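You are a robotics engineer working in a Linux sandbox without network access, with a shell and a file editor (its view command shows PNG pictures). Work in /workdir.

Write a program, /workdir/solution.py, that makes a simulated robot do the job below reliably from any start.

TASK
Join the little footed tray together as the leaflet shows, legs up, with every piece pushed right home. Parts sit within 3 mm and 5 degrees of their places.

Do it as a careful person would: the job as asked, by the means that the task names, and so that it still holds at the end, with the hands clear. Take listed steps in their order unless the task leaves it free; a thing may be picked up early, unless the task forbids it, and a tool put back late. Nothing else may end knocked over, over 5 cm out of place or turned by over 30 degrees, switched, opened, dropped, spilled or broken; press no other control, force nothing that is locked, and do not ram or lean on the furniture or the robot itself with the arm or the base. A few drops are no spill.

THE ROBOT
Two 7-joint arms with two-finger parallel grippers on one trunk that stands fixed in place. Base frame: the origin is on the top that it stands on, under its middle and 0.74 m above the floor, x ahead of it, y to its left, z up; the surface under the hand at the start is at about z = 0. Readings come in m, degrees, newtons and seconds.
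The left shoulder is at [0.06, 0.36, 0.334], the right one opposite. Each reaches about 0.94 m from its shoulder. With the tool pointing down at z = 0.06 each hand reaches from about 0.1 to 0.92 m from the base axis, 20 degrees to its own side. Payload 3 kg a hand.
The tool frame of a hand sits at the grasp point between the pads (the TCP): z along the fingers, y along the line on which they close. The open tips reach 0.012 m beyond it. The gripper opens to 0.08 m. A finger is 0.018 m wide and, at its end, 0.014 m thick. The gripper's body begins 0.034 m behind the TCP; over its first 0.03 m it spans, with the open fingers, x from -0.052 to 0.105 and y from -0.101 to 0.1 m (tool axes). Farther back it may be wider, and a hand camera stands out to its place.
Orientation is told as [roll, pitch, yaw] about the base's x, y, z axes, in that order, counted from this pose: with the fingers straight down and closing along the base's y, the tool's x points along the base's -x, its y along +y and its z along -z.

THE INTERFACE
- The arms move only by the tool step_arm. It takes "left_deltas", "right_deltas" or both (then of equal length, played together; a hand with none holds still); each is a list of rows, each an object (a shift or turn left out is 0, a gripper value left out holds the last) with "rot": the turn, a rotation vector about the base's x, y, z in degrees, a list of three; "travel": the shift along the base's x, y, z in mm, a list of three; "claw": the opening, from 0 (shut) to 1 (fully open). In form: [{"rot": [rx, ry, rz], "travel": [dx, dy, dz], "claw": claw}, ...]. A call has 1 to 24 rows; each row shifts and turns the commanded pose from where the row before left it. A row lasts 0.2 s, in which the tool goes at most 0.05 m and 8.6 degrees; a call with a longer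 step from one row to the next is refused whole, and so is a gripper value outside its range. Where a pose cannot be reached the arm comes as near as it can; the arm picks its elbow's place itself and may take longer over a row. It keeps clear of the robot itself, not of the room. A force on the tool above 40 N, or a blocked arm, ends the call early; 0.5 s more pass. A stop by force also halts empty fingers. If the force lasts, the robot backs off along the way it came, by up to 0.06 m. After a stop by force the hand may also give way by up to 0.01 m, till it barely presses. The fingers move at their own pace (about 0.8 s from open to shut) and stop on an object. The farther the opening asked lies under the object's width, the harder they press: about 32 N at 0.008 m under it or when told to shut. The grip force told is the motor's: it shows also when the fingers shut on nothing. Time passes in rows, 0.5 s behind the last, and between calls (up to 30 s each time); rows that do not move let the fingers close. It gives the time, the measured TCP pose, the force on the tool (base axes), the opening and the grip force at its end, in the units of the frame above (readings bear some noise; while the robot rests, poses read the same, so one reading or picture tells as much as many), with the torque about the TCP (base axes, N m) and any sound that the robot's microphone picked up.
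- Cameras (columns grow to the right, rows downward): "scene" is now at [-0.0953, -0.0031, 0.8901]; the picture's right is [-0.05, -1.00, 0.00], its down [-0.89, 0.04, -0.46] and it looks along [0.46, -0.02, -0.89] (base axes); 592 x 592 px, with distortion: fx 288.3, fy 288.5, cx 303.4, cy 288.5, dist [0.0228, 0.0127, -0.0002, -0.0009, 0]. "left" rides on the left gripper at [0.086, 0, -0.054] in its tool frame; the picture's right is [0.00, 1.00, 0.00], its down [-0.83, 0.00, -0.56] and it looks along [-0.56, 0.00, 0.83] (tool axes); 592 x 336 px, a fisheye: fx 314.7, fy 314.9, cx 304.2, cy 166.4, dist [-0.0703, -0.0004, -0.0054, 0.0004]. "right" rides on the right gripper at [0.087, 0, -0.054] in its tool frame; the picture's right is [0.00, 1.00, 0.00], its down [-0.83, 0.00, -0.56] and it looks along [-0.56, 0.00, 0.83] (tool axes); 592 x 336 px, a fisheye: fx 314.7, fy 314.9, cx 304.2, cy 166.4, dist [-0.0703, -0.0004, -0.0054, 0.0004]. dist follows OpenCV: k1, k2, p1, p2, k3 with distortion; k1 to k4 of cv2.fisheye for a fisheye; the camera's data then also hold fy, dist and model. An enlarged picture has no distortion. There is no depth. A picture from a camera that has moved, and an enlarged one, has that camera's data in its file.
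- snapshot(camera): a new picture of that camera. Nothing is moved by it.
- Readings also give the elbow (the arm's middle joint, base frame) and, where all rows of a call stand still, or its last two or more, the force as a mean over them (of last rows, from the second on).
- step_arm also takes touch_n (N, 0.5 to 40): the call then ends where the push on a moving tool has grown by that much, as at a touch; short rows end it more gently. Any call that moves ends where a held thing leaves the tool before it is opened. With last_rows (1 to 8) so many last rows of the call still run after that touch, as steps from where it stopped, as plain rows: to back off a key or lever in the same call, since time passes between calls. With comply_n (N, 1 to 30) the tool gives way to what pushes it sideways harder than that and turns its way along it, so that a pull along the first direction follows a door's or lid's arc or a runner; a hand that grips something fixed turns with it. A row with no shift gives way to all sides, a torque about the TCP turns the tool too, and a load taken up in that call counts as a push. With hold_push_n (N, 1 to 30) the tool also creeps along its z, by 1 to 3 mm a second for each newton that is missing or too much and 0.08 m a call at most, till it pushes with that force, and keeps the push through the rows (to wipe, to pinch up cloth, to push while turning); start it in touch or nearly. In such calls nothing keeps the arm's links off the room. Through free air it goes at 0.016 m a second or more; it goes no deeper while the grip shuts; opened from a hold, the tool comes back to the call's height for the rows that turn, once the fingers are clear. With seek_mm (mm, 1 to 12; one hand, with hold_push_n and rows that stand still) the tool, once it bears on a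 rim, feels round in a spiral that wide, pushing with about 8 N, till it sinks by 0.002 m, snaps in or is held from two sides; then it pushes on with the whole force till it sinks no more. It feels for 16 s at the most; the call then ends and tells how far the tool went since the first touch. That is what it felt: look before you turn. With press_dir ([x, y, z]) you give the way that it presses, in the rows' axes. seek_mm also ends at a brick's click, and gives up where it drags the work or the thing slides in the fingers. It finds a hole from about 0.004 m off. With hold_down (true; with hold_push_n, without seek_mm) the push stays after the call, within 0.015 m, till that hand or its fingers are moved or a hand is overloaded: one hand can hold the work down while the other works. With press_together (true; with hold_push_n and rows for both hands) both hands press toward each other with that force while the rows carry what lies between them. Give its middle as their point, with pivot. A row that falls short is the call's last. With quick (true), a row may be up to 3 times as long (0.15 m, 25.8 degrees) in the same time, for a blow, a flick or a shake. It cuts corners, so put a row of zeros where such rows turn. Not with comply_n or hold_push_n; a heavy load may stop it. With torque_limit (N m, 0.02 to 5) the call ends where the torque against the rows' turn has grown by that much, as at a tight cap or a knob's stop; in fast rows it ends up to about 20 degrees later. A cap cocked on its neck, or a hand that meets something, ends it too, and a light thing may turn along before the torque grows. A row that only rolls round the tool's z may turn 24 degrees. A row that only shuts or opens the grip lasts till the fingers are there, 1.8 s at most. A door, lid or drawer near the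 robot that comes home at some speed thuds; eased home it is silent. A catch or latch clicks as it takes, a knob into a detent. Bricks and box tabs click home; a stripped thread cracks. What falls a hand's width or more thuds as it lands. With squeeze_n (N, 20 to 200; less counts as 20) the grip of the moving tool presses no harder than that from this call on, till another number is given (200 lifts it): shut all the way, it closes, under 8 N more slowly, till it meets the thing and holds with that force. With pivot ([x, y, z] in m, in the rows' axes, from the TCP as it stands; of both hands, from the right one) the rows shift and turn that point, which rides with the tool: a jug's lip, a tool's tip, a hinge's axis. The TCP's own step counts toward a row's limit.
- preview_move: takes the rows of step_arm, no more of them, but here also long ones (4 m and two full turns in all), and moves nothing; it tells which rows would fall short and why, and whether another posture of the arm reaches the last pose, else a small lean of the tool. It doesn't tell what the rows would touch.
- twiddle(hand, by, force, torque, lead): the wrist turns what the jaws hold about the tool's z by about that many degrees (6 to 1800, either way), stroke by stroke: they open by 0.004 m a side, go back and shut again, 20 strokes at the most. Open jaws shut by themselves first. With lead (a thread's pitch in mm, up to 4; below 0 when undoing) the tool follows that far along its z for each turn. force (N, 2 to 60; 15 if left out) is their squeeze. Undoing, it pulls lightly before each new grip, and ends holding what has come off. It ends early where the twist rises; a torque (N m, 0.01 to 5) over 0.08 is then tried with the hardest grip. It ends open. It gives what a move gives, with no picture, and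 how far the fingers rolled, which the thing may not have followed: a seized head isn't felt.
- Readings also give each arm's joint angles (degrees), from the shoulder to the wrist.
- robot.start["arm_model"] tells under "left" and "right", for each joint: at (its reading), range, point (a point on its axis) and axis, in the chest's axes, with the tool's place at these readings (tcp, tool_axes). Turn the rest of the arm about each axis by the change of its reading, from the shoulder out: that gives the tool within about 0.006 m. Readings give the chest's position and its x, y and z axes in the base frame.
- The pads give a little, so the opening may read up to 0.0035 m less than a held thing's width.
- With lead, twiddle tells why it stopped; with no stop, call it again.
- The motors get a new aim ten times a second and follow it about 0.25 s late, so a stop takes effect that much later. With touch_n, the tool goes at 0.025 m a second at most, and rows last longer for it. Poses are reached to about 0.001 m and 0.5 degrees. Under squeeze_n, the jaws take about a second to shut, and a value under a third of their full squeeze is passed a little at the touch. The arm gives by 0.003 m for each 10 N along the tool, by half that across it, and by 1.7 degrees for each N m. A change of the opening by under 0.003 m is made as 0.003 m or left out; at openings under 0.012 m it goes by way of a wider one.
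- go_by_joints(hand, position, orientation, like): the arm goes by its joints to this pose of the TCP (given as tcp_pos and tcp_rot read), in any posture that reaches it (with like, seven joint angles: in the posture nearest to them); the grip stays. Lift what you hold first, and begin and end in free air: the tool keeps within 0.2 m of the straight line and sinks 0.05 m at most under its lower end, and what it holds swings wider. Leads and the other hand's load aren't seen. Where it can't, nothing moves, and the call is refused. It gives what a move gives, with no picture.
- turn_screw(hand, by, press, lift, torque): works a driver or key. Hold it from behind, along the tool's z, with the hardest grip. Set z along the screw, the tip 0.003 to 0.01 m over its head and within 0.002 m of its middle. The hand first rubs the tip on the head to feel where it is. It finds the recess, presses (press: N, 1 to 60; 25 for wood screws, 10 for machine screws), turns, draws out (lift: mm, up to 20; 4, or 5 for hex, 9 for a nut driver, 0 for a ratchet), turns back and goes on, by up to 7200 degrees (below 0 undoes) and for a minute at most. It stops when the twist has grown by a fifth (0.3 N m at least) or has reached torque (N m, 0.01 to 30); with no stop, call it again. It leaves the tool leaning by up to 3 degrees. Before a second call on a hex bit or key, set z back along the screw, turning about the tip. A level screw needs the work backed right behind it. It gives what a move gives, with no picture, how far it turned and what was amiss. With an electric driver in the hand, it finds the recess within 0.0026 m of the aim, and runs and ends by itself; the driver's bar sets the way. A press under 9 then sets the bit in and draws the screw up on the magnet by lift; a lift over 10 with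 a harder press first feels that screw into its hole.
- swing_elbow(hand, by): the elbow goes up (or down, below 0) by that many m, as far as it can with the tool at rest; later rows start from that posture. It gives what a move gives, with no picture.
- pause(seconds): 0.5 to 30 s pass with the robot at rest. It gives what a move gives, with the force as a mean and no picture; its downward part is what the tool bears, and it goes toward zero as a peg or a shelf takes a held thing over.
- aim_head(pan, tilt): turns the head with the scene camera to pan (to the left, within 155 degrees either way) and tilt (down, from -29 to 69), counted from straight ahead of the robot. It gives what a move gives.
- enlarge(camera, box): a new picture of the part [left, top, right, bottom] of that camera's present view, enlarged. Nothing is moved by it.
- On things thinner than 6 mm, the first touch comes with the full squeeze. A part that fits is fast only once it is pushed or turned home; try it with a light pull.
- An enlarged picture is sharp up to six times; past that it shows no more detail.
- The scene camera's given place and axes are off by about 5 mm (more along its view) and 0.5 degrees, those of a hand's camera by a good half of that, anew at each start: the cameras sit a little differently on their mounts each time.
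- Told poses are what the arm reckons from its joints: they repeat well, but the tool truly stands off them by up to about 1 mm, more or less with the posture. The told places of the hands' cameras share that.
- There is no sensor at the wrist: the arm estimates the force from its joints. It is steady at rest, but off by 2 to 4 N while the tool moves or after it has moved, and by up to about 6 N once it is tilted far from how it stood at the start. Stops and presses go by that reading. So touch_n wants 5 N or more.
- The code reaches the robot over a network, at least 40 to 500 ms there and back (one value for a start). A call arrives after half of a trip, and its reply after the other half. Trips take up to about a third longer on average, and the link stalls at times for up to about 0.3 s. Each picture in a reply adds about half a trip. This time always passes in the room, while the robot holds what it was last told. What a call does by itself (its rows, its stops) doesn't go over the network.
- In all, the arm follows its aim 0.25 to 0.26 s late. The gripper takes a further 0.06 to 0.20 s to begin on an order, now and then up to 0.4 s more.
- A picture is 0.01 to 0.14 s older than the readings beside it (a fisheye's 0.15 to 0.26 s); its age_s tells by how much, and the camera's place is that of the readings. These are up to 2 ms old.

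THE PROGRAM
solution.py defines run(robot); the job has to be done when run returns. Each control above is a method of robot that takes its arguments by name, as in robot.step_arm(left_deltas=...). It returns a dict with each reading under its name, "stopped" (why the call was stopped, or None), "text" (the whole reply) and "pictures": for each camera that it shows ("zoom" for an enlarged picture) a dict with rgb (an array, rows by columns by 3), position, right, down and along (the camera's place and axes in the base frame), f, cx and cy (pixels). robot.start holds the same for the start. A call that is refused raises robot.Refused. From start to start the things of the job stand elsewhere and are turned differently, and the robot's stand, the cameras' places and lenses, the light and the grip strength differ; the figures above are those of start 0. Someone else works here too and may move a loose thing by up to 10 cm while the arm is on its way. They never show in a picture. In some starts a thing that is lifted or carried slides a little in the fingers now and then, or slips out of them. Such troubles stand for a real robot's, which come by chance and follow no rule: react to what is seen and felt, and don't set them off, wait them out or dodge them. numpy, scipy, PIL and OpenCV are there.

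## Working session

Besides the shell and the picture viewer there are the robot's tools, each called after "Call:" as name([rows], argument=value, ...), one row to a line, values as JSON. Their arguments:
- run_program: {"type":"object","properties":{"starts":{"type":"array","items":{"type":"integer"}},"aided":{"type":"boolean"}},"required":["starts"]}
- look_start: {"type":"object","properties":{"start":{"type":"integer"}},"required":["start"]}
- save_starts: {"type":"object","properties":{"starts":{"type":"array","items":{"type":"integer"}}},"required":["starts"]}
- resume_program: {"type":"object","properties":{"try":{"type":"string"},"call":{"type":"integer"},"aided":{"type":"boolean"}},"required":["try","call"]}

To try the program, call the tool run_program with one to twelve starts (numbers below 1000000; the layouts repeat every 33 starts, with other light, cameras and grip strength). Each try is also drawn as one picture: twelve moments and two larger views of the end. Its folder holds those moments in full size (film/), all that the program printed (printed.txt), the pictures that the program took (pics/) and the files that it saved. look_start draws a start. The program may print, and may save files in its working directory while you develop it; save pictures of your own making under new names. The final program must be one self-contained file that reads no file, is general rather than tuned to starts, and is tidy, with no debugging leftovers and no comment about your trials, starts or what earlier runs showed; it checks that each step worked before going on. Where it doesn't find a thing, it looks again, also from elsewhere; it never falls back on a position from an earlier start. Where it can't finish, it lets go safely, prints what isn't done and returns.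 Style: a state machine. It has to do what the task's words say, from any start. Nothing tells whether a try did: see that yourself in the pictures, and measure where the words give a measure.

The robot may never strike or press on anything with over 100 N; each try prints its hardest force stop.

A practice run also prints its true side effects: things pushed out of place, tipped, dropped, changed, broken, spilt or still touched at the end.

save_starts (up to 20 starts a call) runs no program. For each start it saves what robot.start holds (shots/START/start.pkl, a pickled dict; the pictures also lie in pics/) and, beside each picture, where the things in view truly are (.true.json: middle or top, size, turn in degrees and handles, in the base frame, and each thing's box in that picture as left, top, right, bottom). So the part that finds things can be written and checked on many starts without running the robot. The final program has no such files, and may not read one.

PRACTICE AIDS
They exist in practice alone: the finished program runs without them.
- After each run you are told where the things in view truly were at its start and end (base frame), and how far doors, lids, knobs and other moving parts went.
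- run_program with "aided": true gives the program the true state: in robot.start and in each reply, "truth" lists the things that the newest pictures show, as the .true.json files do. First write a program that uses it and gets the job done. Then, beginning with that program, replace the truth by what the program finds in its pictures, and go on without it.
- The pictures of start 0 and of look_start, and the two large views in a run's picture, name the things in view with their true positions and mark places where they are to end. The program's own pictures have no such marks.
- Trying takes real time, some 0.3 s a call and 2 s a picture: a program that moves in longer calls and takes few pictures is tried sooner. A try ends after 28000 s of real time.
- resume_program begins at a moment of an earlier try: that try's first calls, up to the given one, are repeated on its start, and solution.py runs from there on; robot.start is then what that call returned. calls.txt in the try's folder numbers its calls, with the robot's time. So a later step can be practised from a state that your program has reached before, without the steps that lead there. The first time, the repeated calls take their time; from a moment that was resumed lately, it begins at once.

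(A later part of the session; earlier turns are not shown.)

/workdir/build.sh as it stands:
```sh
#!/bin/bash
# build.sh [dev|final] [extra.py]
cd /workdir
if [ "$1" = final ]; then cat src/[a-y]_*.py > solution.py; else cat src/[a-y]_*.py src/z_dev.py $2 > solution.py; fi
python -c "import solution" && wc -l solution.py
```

View /workdir/view/a.png

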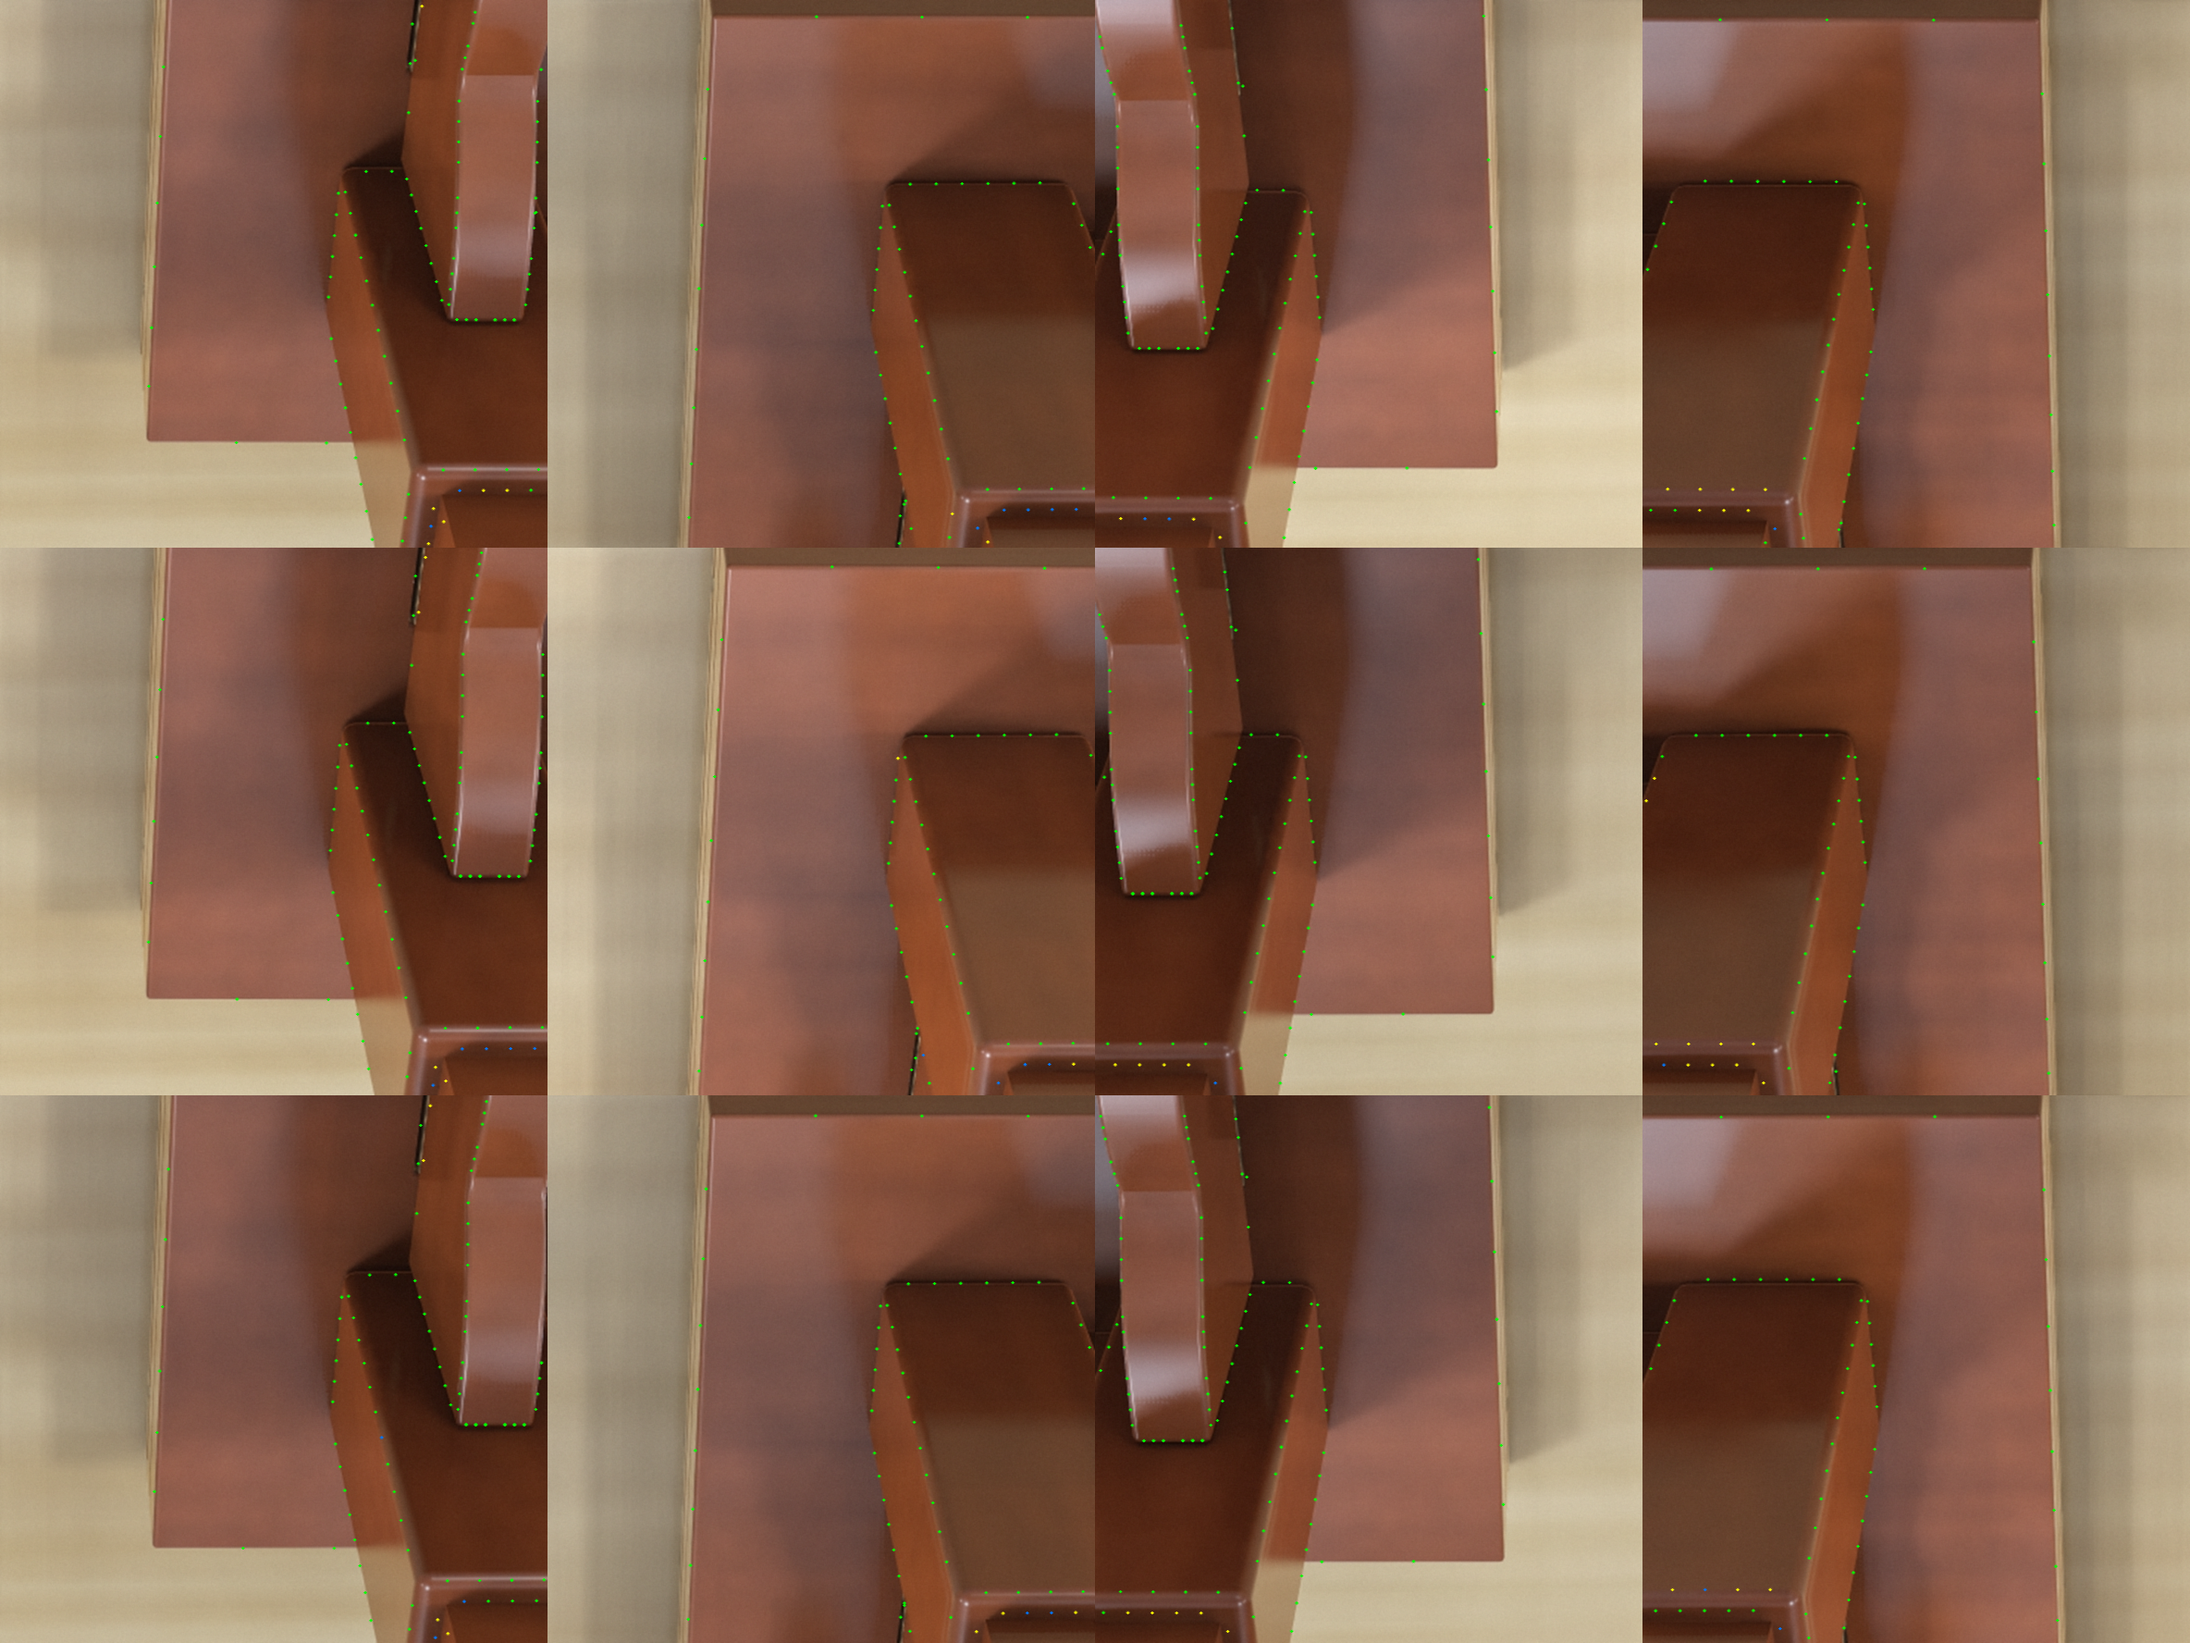

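```bash
cd /workdir && ./build.sh final && cmp solution.py /tmp/final_e.py
```

```text
2108 solution.py
```

Call:
run_program(starts=[131,132,133,134,135,136,137,138])

```text
start 131: the program ran to its end; ended at 1277 s after 582 calls; force stops 0; side effects: none; picture: runs/059_start131/film.png
truly, at the start (base frame, m): footed tray panel middle [0.573, 0.068, 0.01], turned 30.0 degrees; square leg middle [0.583, -0.153, 0.07], turned 88.0 degrees; square leg middle [0.552, 0.302, 0.07], turned 90.0 degrees; square leg middle [0.575, -0.353, 0.07], turned 88.0 degrees; square leg middle [0.553, 0.502, 0.07], turned 90.0 degrees; long apron middle [0.632, -0.255, 0.028], turned 88.0 degrees; short apron middle [0.689, -0.257, 0.028], turned 88.0 degrees; long stretcher middle [0.522, -0.251, 0.022], turned 88.0 degrees; foot runner middle [0.461, -0.248, 0.023], turned 88.0 degrees; long apron middle [0.606, 0.402, 0.028], turned 90.0 degrees; short apron middle [0.663, 0.402, 0.028], turned 90.0 degrees; long stretcher middle [0.496, 0.403, 0.022], turned 90.0 degrees; foot runner middle [0.408, 0.377, 0.017], turned -105.0 degrees; second footed tray board middle [0.551, 0.402, 0.009], turned 90.0 degrees; first footed tray board middle [0.577, -0.253, 0.009], turned 88.0 degrees
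truly, at the end (base frame, m): footed tray panel middle [0.574, 0.069, 0.01], turned 30.0 degrees; square leg middle [0.45, 0.078, 0.072], turned 120.0 degrees; square leg middle [0.699, 0.06, 0.072], turned 120.0 degrees; square leg middle [0.52, -0.043, 0.072], turned 120.0 degrees; square leg middle [0.628, 0.181, 0.072], turned -60.0 degrees; long apron middle [0.609, 0.009, 0.032], turned 30.0 degrees; short apron middle [0.485, 0.017, 0.032], turned 120.0 degrees; long stretcher middle [0.609, 0.009, 0.081], turned 30.0 degrees; foot runner middle [0.485, 0.018, 0.127], turned 120.0 degrees; long apron middle [0.539, 0.129, 0.032], turned 30.0 degrees; short apron middle [0.663, 0.12, 0.032], turned 120.0 degrees; long stretcher middle [0.539, 0.129, 0.081], turned 30.0 degrees; foot runner middle [0.663, 0.121, 0.127], turned -60.0 degrees
Joined a long apron.
Joined a long apron.
Joined a short apron.
Joined a short apron.
Joined a leg.
Joined a leg.
Joined a leg.
Setback: the left arm was stopped: stopped in row 7 (left hand): the held thing left the tool; the commanded pose is now the measured one.
Joined a leg.
Joined a stretcher.
Joined a stretcher.
Joined a foot runner.
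Joined a foot runner.
The tray is joined.

start 132: the program ran to its end; ended at 1073 s after 540 calls; force stops 0; side effects: none; picture: runs/059_start132/film.png
truly, at the start (base frame, m): footed tray panel middle [0.533, -0.062, 0.01], turned 89.0 degrees; square leg middle [0.578, -0.252, 0.07], turned 91.0 degrees; square leg middle [0.549, 0.154, 0.07], turned 84.0 degrees; square leg middle [0.582, -0.452, 0.07], turned 91.0 degrees; square leg middle [0.571, 0.352, 0.07], turned 84.0 degrees; long apron middle [0.633, -0.351, 0.028], turned 91.0 degrees; short apron middle [0.69, -0.35, 0.028], turned 91.0 degrees; long stretcher middle [0.523, -0.353, 0.022], turned 91.0 degrees; foot runner middle [0.411, -0.354, 0.007], turned -96.0 degrees; long apron middle [0.613, 0.247, 0.028], turned 84.0 degrees; short apron middle [0.67, 0.241, 0.028], turned 84.0 degrees; long stretcher middle [0.504, 0.259, 0.022], turned 84.0 degrees; foot runner middle [0.415, 0.306, 0.014], turned 78.0 degrees; second footed tray board middle [0.558, 0.253, 0.009], turned 84.0 degrees; first footed tray board middle [0.578, -0.352, 0.009], turned 91.0 degrees
truly, at the end (base frame, m): footed tray panel middle [0.533, -0.062, 0.01], turned 89.0 degrees; square leg middle [0.461, -0.164, 0.072], turned 89.0 degrees; square leg middle [0.465, 0.042, 0.072], turned 89.0 degrees; square leg middle [0.601, -0.167, 0.072], turned -1.0 degrees; square leg middle [0.605, 0.039, 0.072], turned 89.0 degrees; long apron middle [0.603, -0.064, 0.032], turned 89.0 degrees; short apron middle [0.532, -0.165, 0.032], turned -1.0 degrees; long stretcher middle [0.603, -0.064, 0.081], turned 89.0 degrees; foot runner middle [0.531, -0.165, 0.127], turned 179.0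 degrees; long apron middle [0.463, -0.061, 0.032], turned 89.0 degrees; short apron middle [0.535, 0.041, 0.032], turned 179.0 degrees; long stretcher middle [0.464, -0.061, 0.081], turned 89.0 degrees; foot runner middle [0.535, 0.041, 0.127], turned -1.0 degrees
Joined a long apron.
Joined a long apron.
Joined a short apron.
Joined a short apron.
Joined a leg.
Joined a leg.
Setback: the right arm was stopped: stopped in row 6 (right hand): the held thing left the tool; the commanded pose is now the measured one.
Joined a leg.
Joined a leg.
Joined a stretcher.
Joined a stretcher.
Joined a foot runner.
Joined a foot runner.
The tray is joined.

start 133: the program ran to its end; ended at 810 s after 476 calls; force stops 0; side effects: none; picture: runs/059_start133/film.png
truly, at the start (base frame, m): footed tray panel middle [0.614, 0.039, 0.01], turned -102.0 degrees; square leg middle [0.581, -0.165, 0.07], turned 90.0 degrees; square leg middle [0.564, 0.251, 0.07], turned 93.0 degrees; square leg middle [0.582, -0.365, 0.07], turned 90.0 degrees; square leg middle [0.553, 0.451, 0.07], turned 93.0 degrees; long apron middle [0.635, -0.265, 0.028], turned 90.0 degrees; short apron middle [0.692, -0.265, 0.028], turned 90.0 degrees; long stretcher middle [0.525, -0.265, 0.022], turned 90.0 degrees; foot runner middle [0.426, -0.263, 0.013], turned 82.0 degrees; long apron middle [0.612, 0.354, 0.028], turned 93.0 degrees; short apron middle [0.669, 0.357, 0.028], turned 93.0 degrees; long stretcher middle [0.502, 0.348, 0.022], turned 93.0 degrees; foot runner middle [0.436, 0.465, 0.016], turned -75.0 degrees; first footed tray board middle [0.58, -0.265, 0.009], turned 90.0 degrees; second footed tray board middle [0.557, 0.351, 0.009], turned 93.0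 degrees; footed tray leaflet middle [0.259, -0.026, 0.133], turned 87.0 degrees
truly, at the end (base frame, m): footed tray panel middle [0.614, 0.039, 0.01], turned -102.0 degrees; square leg middle [0.524, -0.047, 0.072], turned 78.0 degrees; square leg middle [0.705, 0.124, 0.072], turned 78.0 degrees; square leg middle [0.661, -0.077, 0.072], turned 78.0 degrees; square leg middle [0.568, 0.154, 0.072], turned 78.0 degrees; long apron middle [0.546, 0.053, 0.032], turned 78.0 degrees; short apron middle [0.592, -0.062, 0.032], turned -12.0 degrees; long stretcher middle [0.683, 0.024, 0.081], turned 78.0 degrees; foot runner middle [0.593, -0.062, 0.127], turned 168.0 degrees; long apron middle [0.683, 0.024, 0.032], turned 78.0 degrees; short apron middle [0.636, 0.139, 0.032], turned 168.0 degrees; long stretcher middle [0.546, 0.053, 0.081], turned 78.0 degrees; foot runner middle [0.637, 0.139, 0.127], turned -12.0 degrees
Joined a long apron.
Joined a long apron.
Joined a short apron.
Joined a short apron.
Joined a leg.
Joined a leg.
Joined a leg.
Joined a leg.
Joined a stretcher.
Joined a stretcher.
Joined a foot runner.
Joined a foot runner.
The tray is joined.

start 134: the program ran to its end; ended at 921 s after 528 calls; force stops 0; side effects: none; picture: runs/059_start134/film.png
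truly, at the start (base frame, m): footed tray panel middle [0.531, 0.026, 0.01], turned 7.0 degrees; square leg middle [0.569, -0.151, 0.07], turned 92.0 degrees; square leg middle [0.574, 0.212, 0.07], turned 96.0 degrees; square leg middle [0.577, -0.35, 0.07], turned 92.0 degrees; square leg middle [0.555, 0.411, 0.07], turned 96.0 degrees; long apron middle [0.626, -0.248, 0.028], turned 92.0 degrees; short apron middle [0.683, -0.246, 0.028], turned 92.0 degrees; long stretcher middle [0.516, -0.253, 0.022], turned 92.0 degrees; foot runner middle [0.455, -0.255, 0.023], turned 92.0 degrees; long apron middle [0.617, 0.317, 0.028], turned 96.0 degrees; short apron middle [0.674, 0.322, 0.028], turned 96.0 degrees; long stretcher middle [0.508, 0.306, 0.022], turned 96.0 degrees; foot runner middle [0.411, 0.268, 0.011], turned -85.0 degrees; second footed tray board middle [0.562, 0.311, 0.009], turned 96.0 degrees; first footed tray board middle [0.571, -0.251, 0.009], turned 92.0 degrees; footed tray leaflet middle [0.24, 0.131, 0.133], turned 95.0 degrees
truly, at the end (base frame, m): footed tray panel middle [0.531, 0.026, 0.01], turned 7.0 degrees; square leg middle [0.642, -0.031, 0.072], turned 97.0 degrees; square leg middle [0.42, 0.083, 0.072], turned 97.0 degrees; square leg middle [0.438, -0.056, 0.072], turned 97.0 degrees; square leg middle [0.625, 0.108, 0.072], turned 97.0 degrees; long apron middle [0.523, 0.096, 0.032], turned 7.0 degrees; short apron middle [0.429, 0.013, 0.032], turned 97.0 degrees; long stretcher middle [0.54, -0.043, 0.081], turned 7.0 degrees; foot runner middle [0.429, 0.013, 0.127], turned 97.0 degrees; long apron middle [0.54, -0.044, 0.032], turned -173.0 degrees; short apron middle [0.633, 0.038, 0.032], turned 97.0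 degrees; long stretcher middle [0.523, 0.095, 0.081], turned -173.0 degrees; foot runner middle [0.633, 0.038, 0.127], turned 97.0 degrees
Joined a long apron.
Joined a long apron.
Joined a short apron.
Joined a short apron.
Joined a leg.
Joined a leg.
Joined a leg.
Joined a leg.
Joined a stretcher.
Joined a stretcher.
Joined a foot runner.
Joined a foot runner.
The tray is joined.

start 135: the program ran to its end; ended at 1032 s after 592 calls; force stops 0; side effects: none; picture: runs/059_start135/film.png
truly, at the start (base frame, m): footed tray panel middle [0.539, -0.01, 0.01], turned 92.0 degrees; square leg middle [0.533, -0.238, 0.07], turned 87.0 degrees; square leg middle [0.509, 0.198, 0.07], turned 92.0 degrees; square leg middle [0.524, -0.438, 0.07], turned 87.0 degrees; square leg middle [0.503, 0.398, 0.07], turned 92.0 degrees; long apron middle [0.582, -0.34, 0.028], turned 87.0 degrees; short apron middle [0.639, -0.343, 0.028], turned 87.0 degrees; long stretcher middle [0.472, -0.335, 0.022], turned 87.0 degrees; foot runner middle [0.405, -0.442, 0.018], turned -79.0 degrees; long apron middle [0.559, 0.299, 0.028], turned 92.0 degrees; short apron middle [0.616, 0.301, 0.028], turned 92.0 degrees; long stretcher middle [0.449, 0.296, 0.022], turned 92.0 degrees; foot runner middle [0.388, 0.295, 0.023], turned 92.0 degrees; first footed tray board middle [0.527, -0.338, 0.009], turned 87.0 degrees; second footed tray board middle [0.504, 0.298, 0.009], turned 92.0 degrees
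truly, at the end (base frame, m): footed tray panel middle [0.539, -0.011, 0.01], turned 92.0 degrees; square leg middle [0.613, -0.111, 0.072], turned 92.0 degrees; square leg middle [0.466, 0.09, 0.072], turned 92.0 degrees; square leg middle [0.473, -0.116, 0.072], turned 92.0 degrees; square leg middle [0.605, 0.095, 0.072], turned 92.0 degrees; long apron middle [0.609, -0.008, 0.032], turned 92.0 degrees; short apron middle [0.535, 0.092, 0.032], turned 2.0 degrees; long stretcher middle [0.609, -0.008, 0.081], turned 92.0 degrees; foot runner middle [0.543, -0.113, 0.127], turned 2.0 degrees; long apron middle [0.469, -0.013, 0.032], turned 92.0 degrees; short apron middle [0.542, -0.114, 0.032], turned 2.0 degrees; long stretcher middle [0.469, -0.013, 0.081], turned 92.0 degrees; foot runner middle [0.536, 0.093, 0.127], turned 2.0 degrees
Joined a long apron.
Joined a long apron.
Joined a short apron.
Setback: the right arm was stopped: stopped in row 8 (right hand): the held thing left the tool; the commanded pose is now the measured one.
Joined a short apron.
Joined a leg.
Joined a leg.
Joined a leg.
Joined a leg.
Joined a stretcher.
Joined a stretcher.
Joined a foot runner.
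Setback: the right arm was stopped: stopped in row 3 (right hand): the held thing left the tool; the commanded pose is now the measured one.
Joined a foot runner.
The tray is joined.

start 136: the program ran to its end; ended at 974 s after 533 calls; force stops 0; side effects: none; picture: runs/059_start136/film.png
truly, at the start (base frame, m): footed tray panel middle [0.536, 0.058, 0.01], turned -174.0 degrees; square leg middle [0.568, -0.12, 0.07], turned 91.0 degrees; square leg middle [0.557, 0.288, 0.07], turned 83.0 degrees; square leg middle [0.573, -0.319, 0.07], turned 91.0 degrees; square leg middle [0.581, 0.487, 0.07], turned 83.0 degrees; long apron middle [0.624, -0.218, 0.028], turned 91.0 degrees; short apron middle [0.681, -0.217, 0.028], turned 91.0 degrees; long stretcher middle [0.514, -0.221, 0.022], turned 91.0 degrees; foot runner middle [0.419, -0.186, 0.016], turned -69.0 degrees; long apron middle [0.621, 0.381, 0.028], turned 83.0 degrees; short apron middle [0.678, 0.375, 0.028], turned 83.0 degrees; long stretcher middle [0.512, 0.395, 0.022], turned 83.0 degrees; foot runner middle [0.436, 0.437, 0.019], turned -97.0 degrees; first footed tray board middle [0.569, -0.22, 0.009], turned 91.0 degrees; second footed tray board middle [0.567, 0.388, 0.009], turned 83.0 degrees
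truly, at the end (base frame, m): footed tray panel middle [0.536, 0.058, 0.01], turned -174.0 degrees; square leg middle [0.646, -0.002, 0.072], turned 96.0 degrees; square leg middle [0.427, 0.117, 0.072], turned 95.0 degrees; square leg middle [0.441, -0.022, 0.072], turned 96.0 degrees; square leg middle [0.632, 0.138, 0.072], turned 96.0 degrees; long apron middle [0.53, 0.128, 0.032], turned 5.0 degrees; short apron middle [0.434, 0.048, 0.032], turned 96.0 degrees; long stretcher middle [0.543, -0.012, 0.081], turned -175.0 degrees; foot runner middle [0.639, 0.068, 0.127], turned -84.0 degrees; long apron middle [0.543, -0.012, 0.032], turned -174.0 degrees; short apron middle [0.639, 0.068, 0.032], turned 96.0 degrees; long stretcher middle [0.53, 0.128, 0.081], turned -175.0 degrees; foot runner middle [0.434, 0.048, 0.127], turned -85.0 degrees
Joined a long apron.
Joined a long apron.
Joined a short apron.
Joined a short apron.
Joined a leg.
Joined a leg.
Setback: the right arm was stopped: stopped in row 6 (right hand): the held thing left the tool; the commanded pose is now the measured one.
Joined a leg.
Joined a leg.
Joined a stretcher.
Joined a stretcher.
Joined a foot runner.
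Joined a foot runner.
The tray is joined.

start 137: the program ran to its end; ended at 904 s after 493 calls; force stops 0; side effects: none; picture: runs/059_start137/film.png
truly, at the start (base frame, m): footed tray panel middle [0.51, 0.01, 0.01], turned -1.0 degrees; square leg middle [0.576, -0.182, 0.07], turned 91.0 degrees; square leg middle [0.573, 0.25, 0.07], turned 90.0 degrees; square leg middle [0.579, -0.382, 0.07], turned 91.0 degrees; square leg middle [0.574, 0.45, 0.07], turned 90.0 degrees; long apron middle [0.631, -0.281, 0.028], turned 91.0 degrees; short apron middle [0.688, -0.28, 0.028], turned 91.0 degrees; long stretcher middle [0.521, -0.282, 0.022], turned 91.0 degrees; foot runner middle [0.46, -0.283, 0.023], turned 91.0 degrees; long apron middle [0.626, 0.35, 0.028], turned 90.0 degrees; short apron middle [0.683, 0.35, 0.028], turned 90.0 degrees; long stretcher middle [0.516, 0.35, 0.022], turned 90.0 degrees; foot runner middle [0.455, 0.351, 0.023], turned 90.0 degrees; second footed tray board middle [0.571, 0.35, 0.009], turned 90.0 degrees; first footed tray board middle [0.576, -0.282, 0.009], turned 91.0 degrees; footed tray leaflet middle [0.219, 0.068, 0.133], turned 79.0 degrees
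truly, at the end (base frame, m): footed tray panel middle [0.509, 0.01, 0.01], turned 0.0 degrees; square leg middle [0.406, -0.059, 0.072], turned 90.0 degrees; square leg middle [0.613, 0.079, 0.072], turned 90.0 degrees; square leg middle [0.612, -0.061, 0.072], turned 89.0 degrees; square leg middle [0.407, 0.08, 0.072], turned 89.0 degrees; long apron middle [0.509, -0.06, 0.032], turned 0.0 degrees; short apron middle [0.613, 0.009, 0.032], turned 90.0 degrees; long stretcher middle [0.509, -0.06, 0.081], turned 0.0 degrees; foot runner middle [0.613, 0.009, 0.127], turned 90.0 degrees; long apron middle [0.51, 0.079, 0.032], turned 180.0 degrees; short apron middle [0.407, 0.01, 0.032], turned 90.0 degrees; long stretcher middle [0.51, 0.08, 0.081], turned 180.0 degrees; foot runner middle [0.407, 0.01, 0.127], turned 90.0 degrees
Joined a long apron.
Joined a long apron.
Joined a short apron.
Joined a short apron.
Joined a leg.
Joined a leg.
Joined a leg.
Joined a leg.
Joined a stretcher.
Joined a stretcher.
Joined a foot runner.
Joined a foot runner.
The tray is joined.

start 138: the program ran to its end; ended at 1154 s after 557 calls; force stops 0; side effects: none; picture: runs/059_start138/film.png
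truly, at the start (base frame, m): footed tray panel middle [0.52, -0.06, 0.01], turned 90.0 degrees; square leg middle [0.577, -0.27, 0.07], turned 87.0 degrees; square leg middle [0.558, 0.131, 0.07], turned 92.0 degrees; square leg middle [0.567, -0.47, 0.07], turned 87.0 degrees; square leg middle [0.55, 0.331, 0.07], turned 92.0 degrees; long apron middle [0.625, -0.373, 0.028], turned 87.0 degrees; short apron middle [0.682, -0.376, 0.028], turned 87.0 degrees; long stretcher middle [0.515, -0.367, 0.022], turned 87.0 degrees; foot runner middle [0.431, -0.306, 0.015], turned -79.0 degrees; long apron middle [0.607, 0.233, 0.028], turned 92.0 degrees; short apron middle [0.664, 0.235, 0.028], turned 92.0 degrees; long stretcher middle [0.497, 0.229, 0.022], turned 92.0 degrees; foot runner middle [0.396, 0.274, 0.012], turned -93.0 degrees; first footed tray board middle [0.57, -0.37, 0.009], turned 87.0 degrees; second footed tray board middle [0.552, 0.231, 0.009], turned 92.0 degrees
truly, at the end (base frame, m): footed tray panel middle [0.52, -0.06, 0.01], turned 90.0 degrees; square leg middle [0.59, -0.163, 0.072], turned 90.0 degrees; square leg middle [0.59, 0.043, 0.072], turned 90.0 degrees; square leg middle [0.45, -0.164, 0.072], turned 0.0 degrees; square leg middle [0.45, 0.042, 0.072], turned 90.0 degrees; long apron middle [0.59, -0.06, 0.032], turned 90.0 degrees; short apron middle [0.52, -0.163, 0.032], turned 0.0 degrees; long stretcher middle [0.591, -0.061, 0.081], turned 90.0 degrees; foot runner middle [0.52, -0.164, 0.127], turned -180.0 degrees; long apron middle [0.45, -0.06, 0.032], turned 90.0 degrees; short apron middle [0.52, 0.042, 0.032], turned -180.0 degrees; long stretcher middle [0.45, -0.061, 0.081], turned 90.0 degrees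; foot runner middle [0.52, 0.042, 0.127], turned 0.0 degrees
Joined a long apron.
Joined a long apron.
Joined a short apron.
Joined a short apron.
Joined a leg.
Joined a leg.
Joined a leg.
Setback: the right arm was stopped: stopped in row 5 (right hand): the held thing left the tool; the commanded pose is now the measured one.
Joined a leg.
Joined a stretcher.
Joined a stretcher.
Joined a foot runner.
Joined a foot runner.
The tray is joined.
```

```bash
cd /workdir && cat > /tmp/check.py <<'EOF'
import numpy as np
# true end states, as told after the runs: panel; legs; then (long apron, short apron, stretcher, runner) twice
E={
129:"581 66 10 -168;495 -24 72 102;465 112 72 102;697 20 72 -78;667 156 72 102;596 -2 32 12;480 44 32 102;596 -2 81 12;682 88 127 102;566 134 32 -168;682 88 32 102;566 134 81 -168;480 44 127 102",
130:"550 25 10 88;617 -80 72 88;623 125 72 88;477 -76 72 88;483 129 72 88;620 23 32 88;547 -78 32 -2;620 23 81 88;547 -78 127 -2;480 26 32 88;553 127 32 179;480 26 81 88;553 127 127 -2",
131:"574 69 10 30;450 78 72 120;699 60 72 120;520 -43 72 120;628 181 72 -60;609 9 32 30;485 17 32 120;609 9 81 30;485 18 127 120;539 129 32 30;663 120 32 120;539 129 81 30;663 121 127 -60",
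132:"533 -62 10 89;461 -164 72 89;465 42 72 89;601 -167 72 -1;605 39 72 89;603 -64 32 89;532 -165 32 -1;603 -64 81 89;531 -165 127 179;463 -61 32 89;535 41 32 179;464 -61 81 89;535 41 127 -1",
133:"614 39 10 -102;524 -47 72 78;705 124 72 78;661 -77 72 78;568 154 72 78;546 53 32 78;592 -62 32 -12;683 24 81 78;593 -62 127 168;683 24 32 78;636 139 32 168;546 53 81 78;637 139 127 -12",
134:"531 26 10 7;642 -31 72 97;420 83 72 97;438 -56 72 97;625 108 72 97;523 96 32 7;429 13 32 97;540 -43 81 7;429 13 127 97;540 -44 32 -173;633 38 32 97;523 95 81 -173;633 38 127 97",
135:"539 -11 10 92;613 -111 72 92;466 90 72 92;473 -116 72 92;605 95 72 92;609 -8 32 92;535 92 32 2;609 -8 81 92;543 -113 127 2;469 -13 32 92;542 -114 32 2;469 -13 81 92;536 93 127 2",
136:"536 58 10 -174;646 -2 72 96;427 117 72 95;441 -22 72 96;632 138 72 96;530 128 32 5;434 48 32 96;543 -12 81 -175;639 68 127 -84;543 -12 32 -174;639 68 32 96;530 128 81 -175;434 48 127 -85",
137:"509 10 10 0;406 -59 72 90;613 79 72 90;612 -61 72 89;407 80 72 89;509 -60 32 0;613 9 32 90;509 -60 81 0;613 9 127 90;510 79 32 180;407 10 32 90;510 80 81 180;407 10 127 90",
138:"520 -60 10 90;590 -163 72 90;590 43 72 90;450 -164 72 0;450 42 72 90;590 -60 32 90;520 -163 32 0;591 -61 81 90;520 -164 127 -180;450 -60 32 90;520 42 32 -180;450 -61 81 90;520 42 127 0"}
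G=[(103,70,72,0,90)]*4+[(0,70,32,0,180),(103,0,32,90,180),(0,70,81,0,180),(103,0,127,90,180)]*2
for k,s in E.items():
    P,*R=[np.array(x.split(),float) for x in s.split(';')]; a=np.radians(P[3]); M=np.array([[np.cos(a),np.sin(a)],[-np.sin(a),np.cos(a)]])
    d=[];t=[];places=set()
    for r,g in zip(R,G):
        l=M@(r[:2]-P[:2]); d.append(np.linalg.norm([*(abs(l)-g[:2]),r[2]-g[2]])); t.append(abs((r[3]-P[3]-g[3]+g[4]/2)%g[4]-g[4]/2)); places.add((g,*np.round(l/70)+0))
    print(k,'worst %.1f mm, %.0f deg;'%(max(d),max(t)),len(places),'distinct places')
EOF
python3 /tmp/check.py; python3 - <<'EOF'
from PIL import Image
import glob
ims=[]
for d in sorted(glob.glob('/workdir/runs/055_start*')+glob.glob('/workdir/runs/059_start*')):
    im=Image.open(sorted(glob.glob(d+'/film/*.png'))[-1]).convert('RGB'); w,h=im.size
    ims.append(im.crop((int(w*.2),int(h*.25),int(w*.8),int(h*.7))).resize((400,300),Image.LANCZOS))
out=Image.new('RGB',(1600,900))
for n,im in enumerate(ims): out.paste(im,(n%4*400,n//4*300))
out.save('/workdir/view/ends.png')
EOF
cmp solution.py /tmp/final_e.py && cmp solution.py runs/059_start138/solution.py && echo same; grep -n -i -E "open\(|pickle|truth|import |debug|start [0-9]|trial|run [0-9]" solution.py; python3 -m pyflakes solution.py 2>&1 | head; sed -n 1,30p solution.py
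```

```text
129 worst 1.3 mm, 0 deg; 12 distinct places
130 worst 1.5 mm, 1 deg; 12 distinct places
131 worst 0.8 mm, 0 deg; 12 distinct places
132 worst 1.0 mm, 0 deg; 12 distinct places
133 worst 1.8 mm, 0 deg; 12 distinct places
134 worst 0.7 mm, 0 deg; 12 distinct places
135 worst 1.2 mm, 0 deg; 12 distinct places
136 worst 1.4 mm, 1 deg; 12 distinct places
137 worst 1.4 mm, 1 deg; 12 distinct places
138 worst 1.4 mm, 0 deg; 12 distinct places
same
7:import itertools
8:from collections import Counter, namedtuple
9:from contextlib import suppress
10:from functools import lru_cache
12:import cv2
13:import numpy as np
14:from numpy.linalg import inv as inverse
15:from scipy import ndimage
16:from scipy.optimize import linear_sum_assignment
17:from scipy.spatial import Delaunay
18:from scipy.spatial.transform import Rotation
574:        trials = starts[:, None] + noise
575:        scores = score(trials.reshape(-1, 6)).reshape(len(starts), -1)
576:        starts = trials[np.arange(len(starts)), scores.argmax(1)]
python3.13: No module named pyflakes
"""Joins the little footed tray, legs up, in the order of its leaflet.

Lengths are in millimetres, angles in degrees and poses are 4x4 matrices in the base frame.
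Every thing has a block model whose edges are fitted to the pictures; the same models keep the
hands clear. A state machine (class Assembler) takes the pieces one by one from look to check.
"""
import itertools
from collections import Counter, namedtuple
from contextlib import suppress
from functools import lru_cache

import cv2
import numpy as np
from numpy.linalg import inv as inverse
from scipy import ndimage
from scipy.optimize import linear_sum_assignment
from scipy.spatial import Delaunay
from scipy.spatial.transform import Rotation

# ---------------------------------------------------------------------------------------------
# Geometry
# ---------------------------------------------------------------------------------------------

X, Y, Z = np.eye(3)


def unit(vectors):
    return vectors / np.maximum(np.linalg.norm(vectors, axis=-1, keepdims=True), 1e-9)
```

View /workdir/view/ends.png

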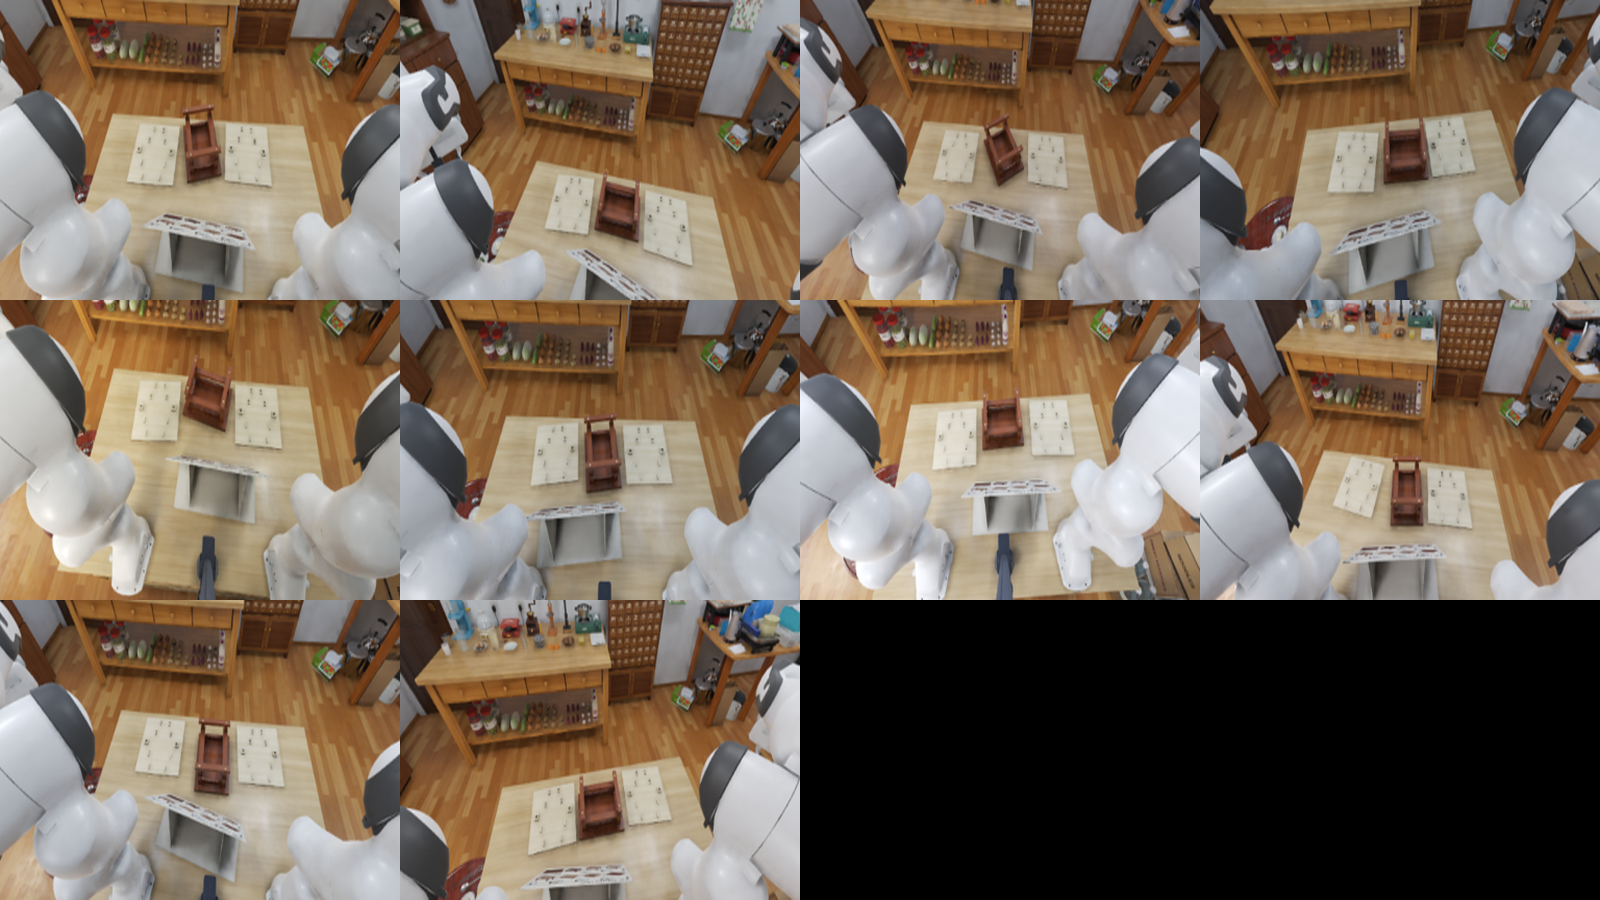

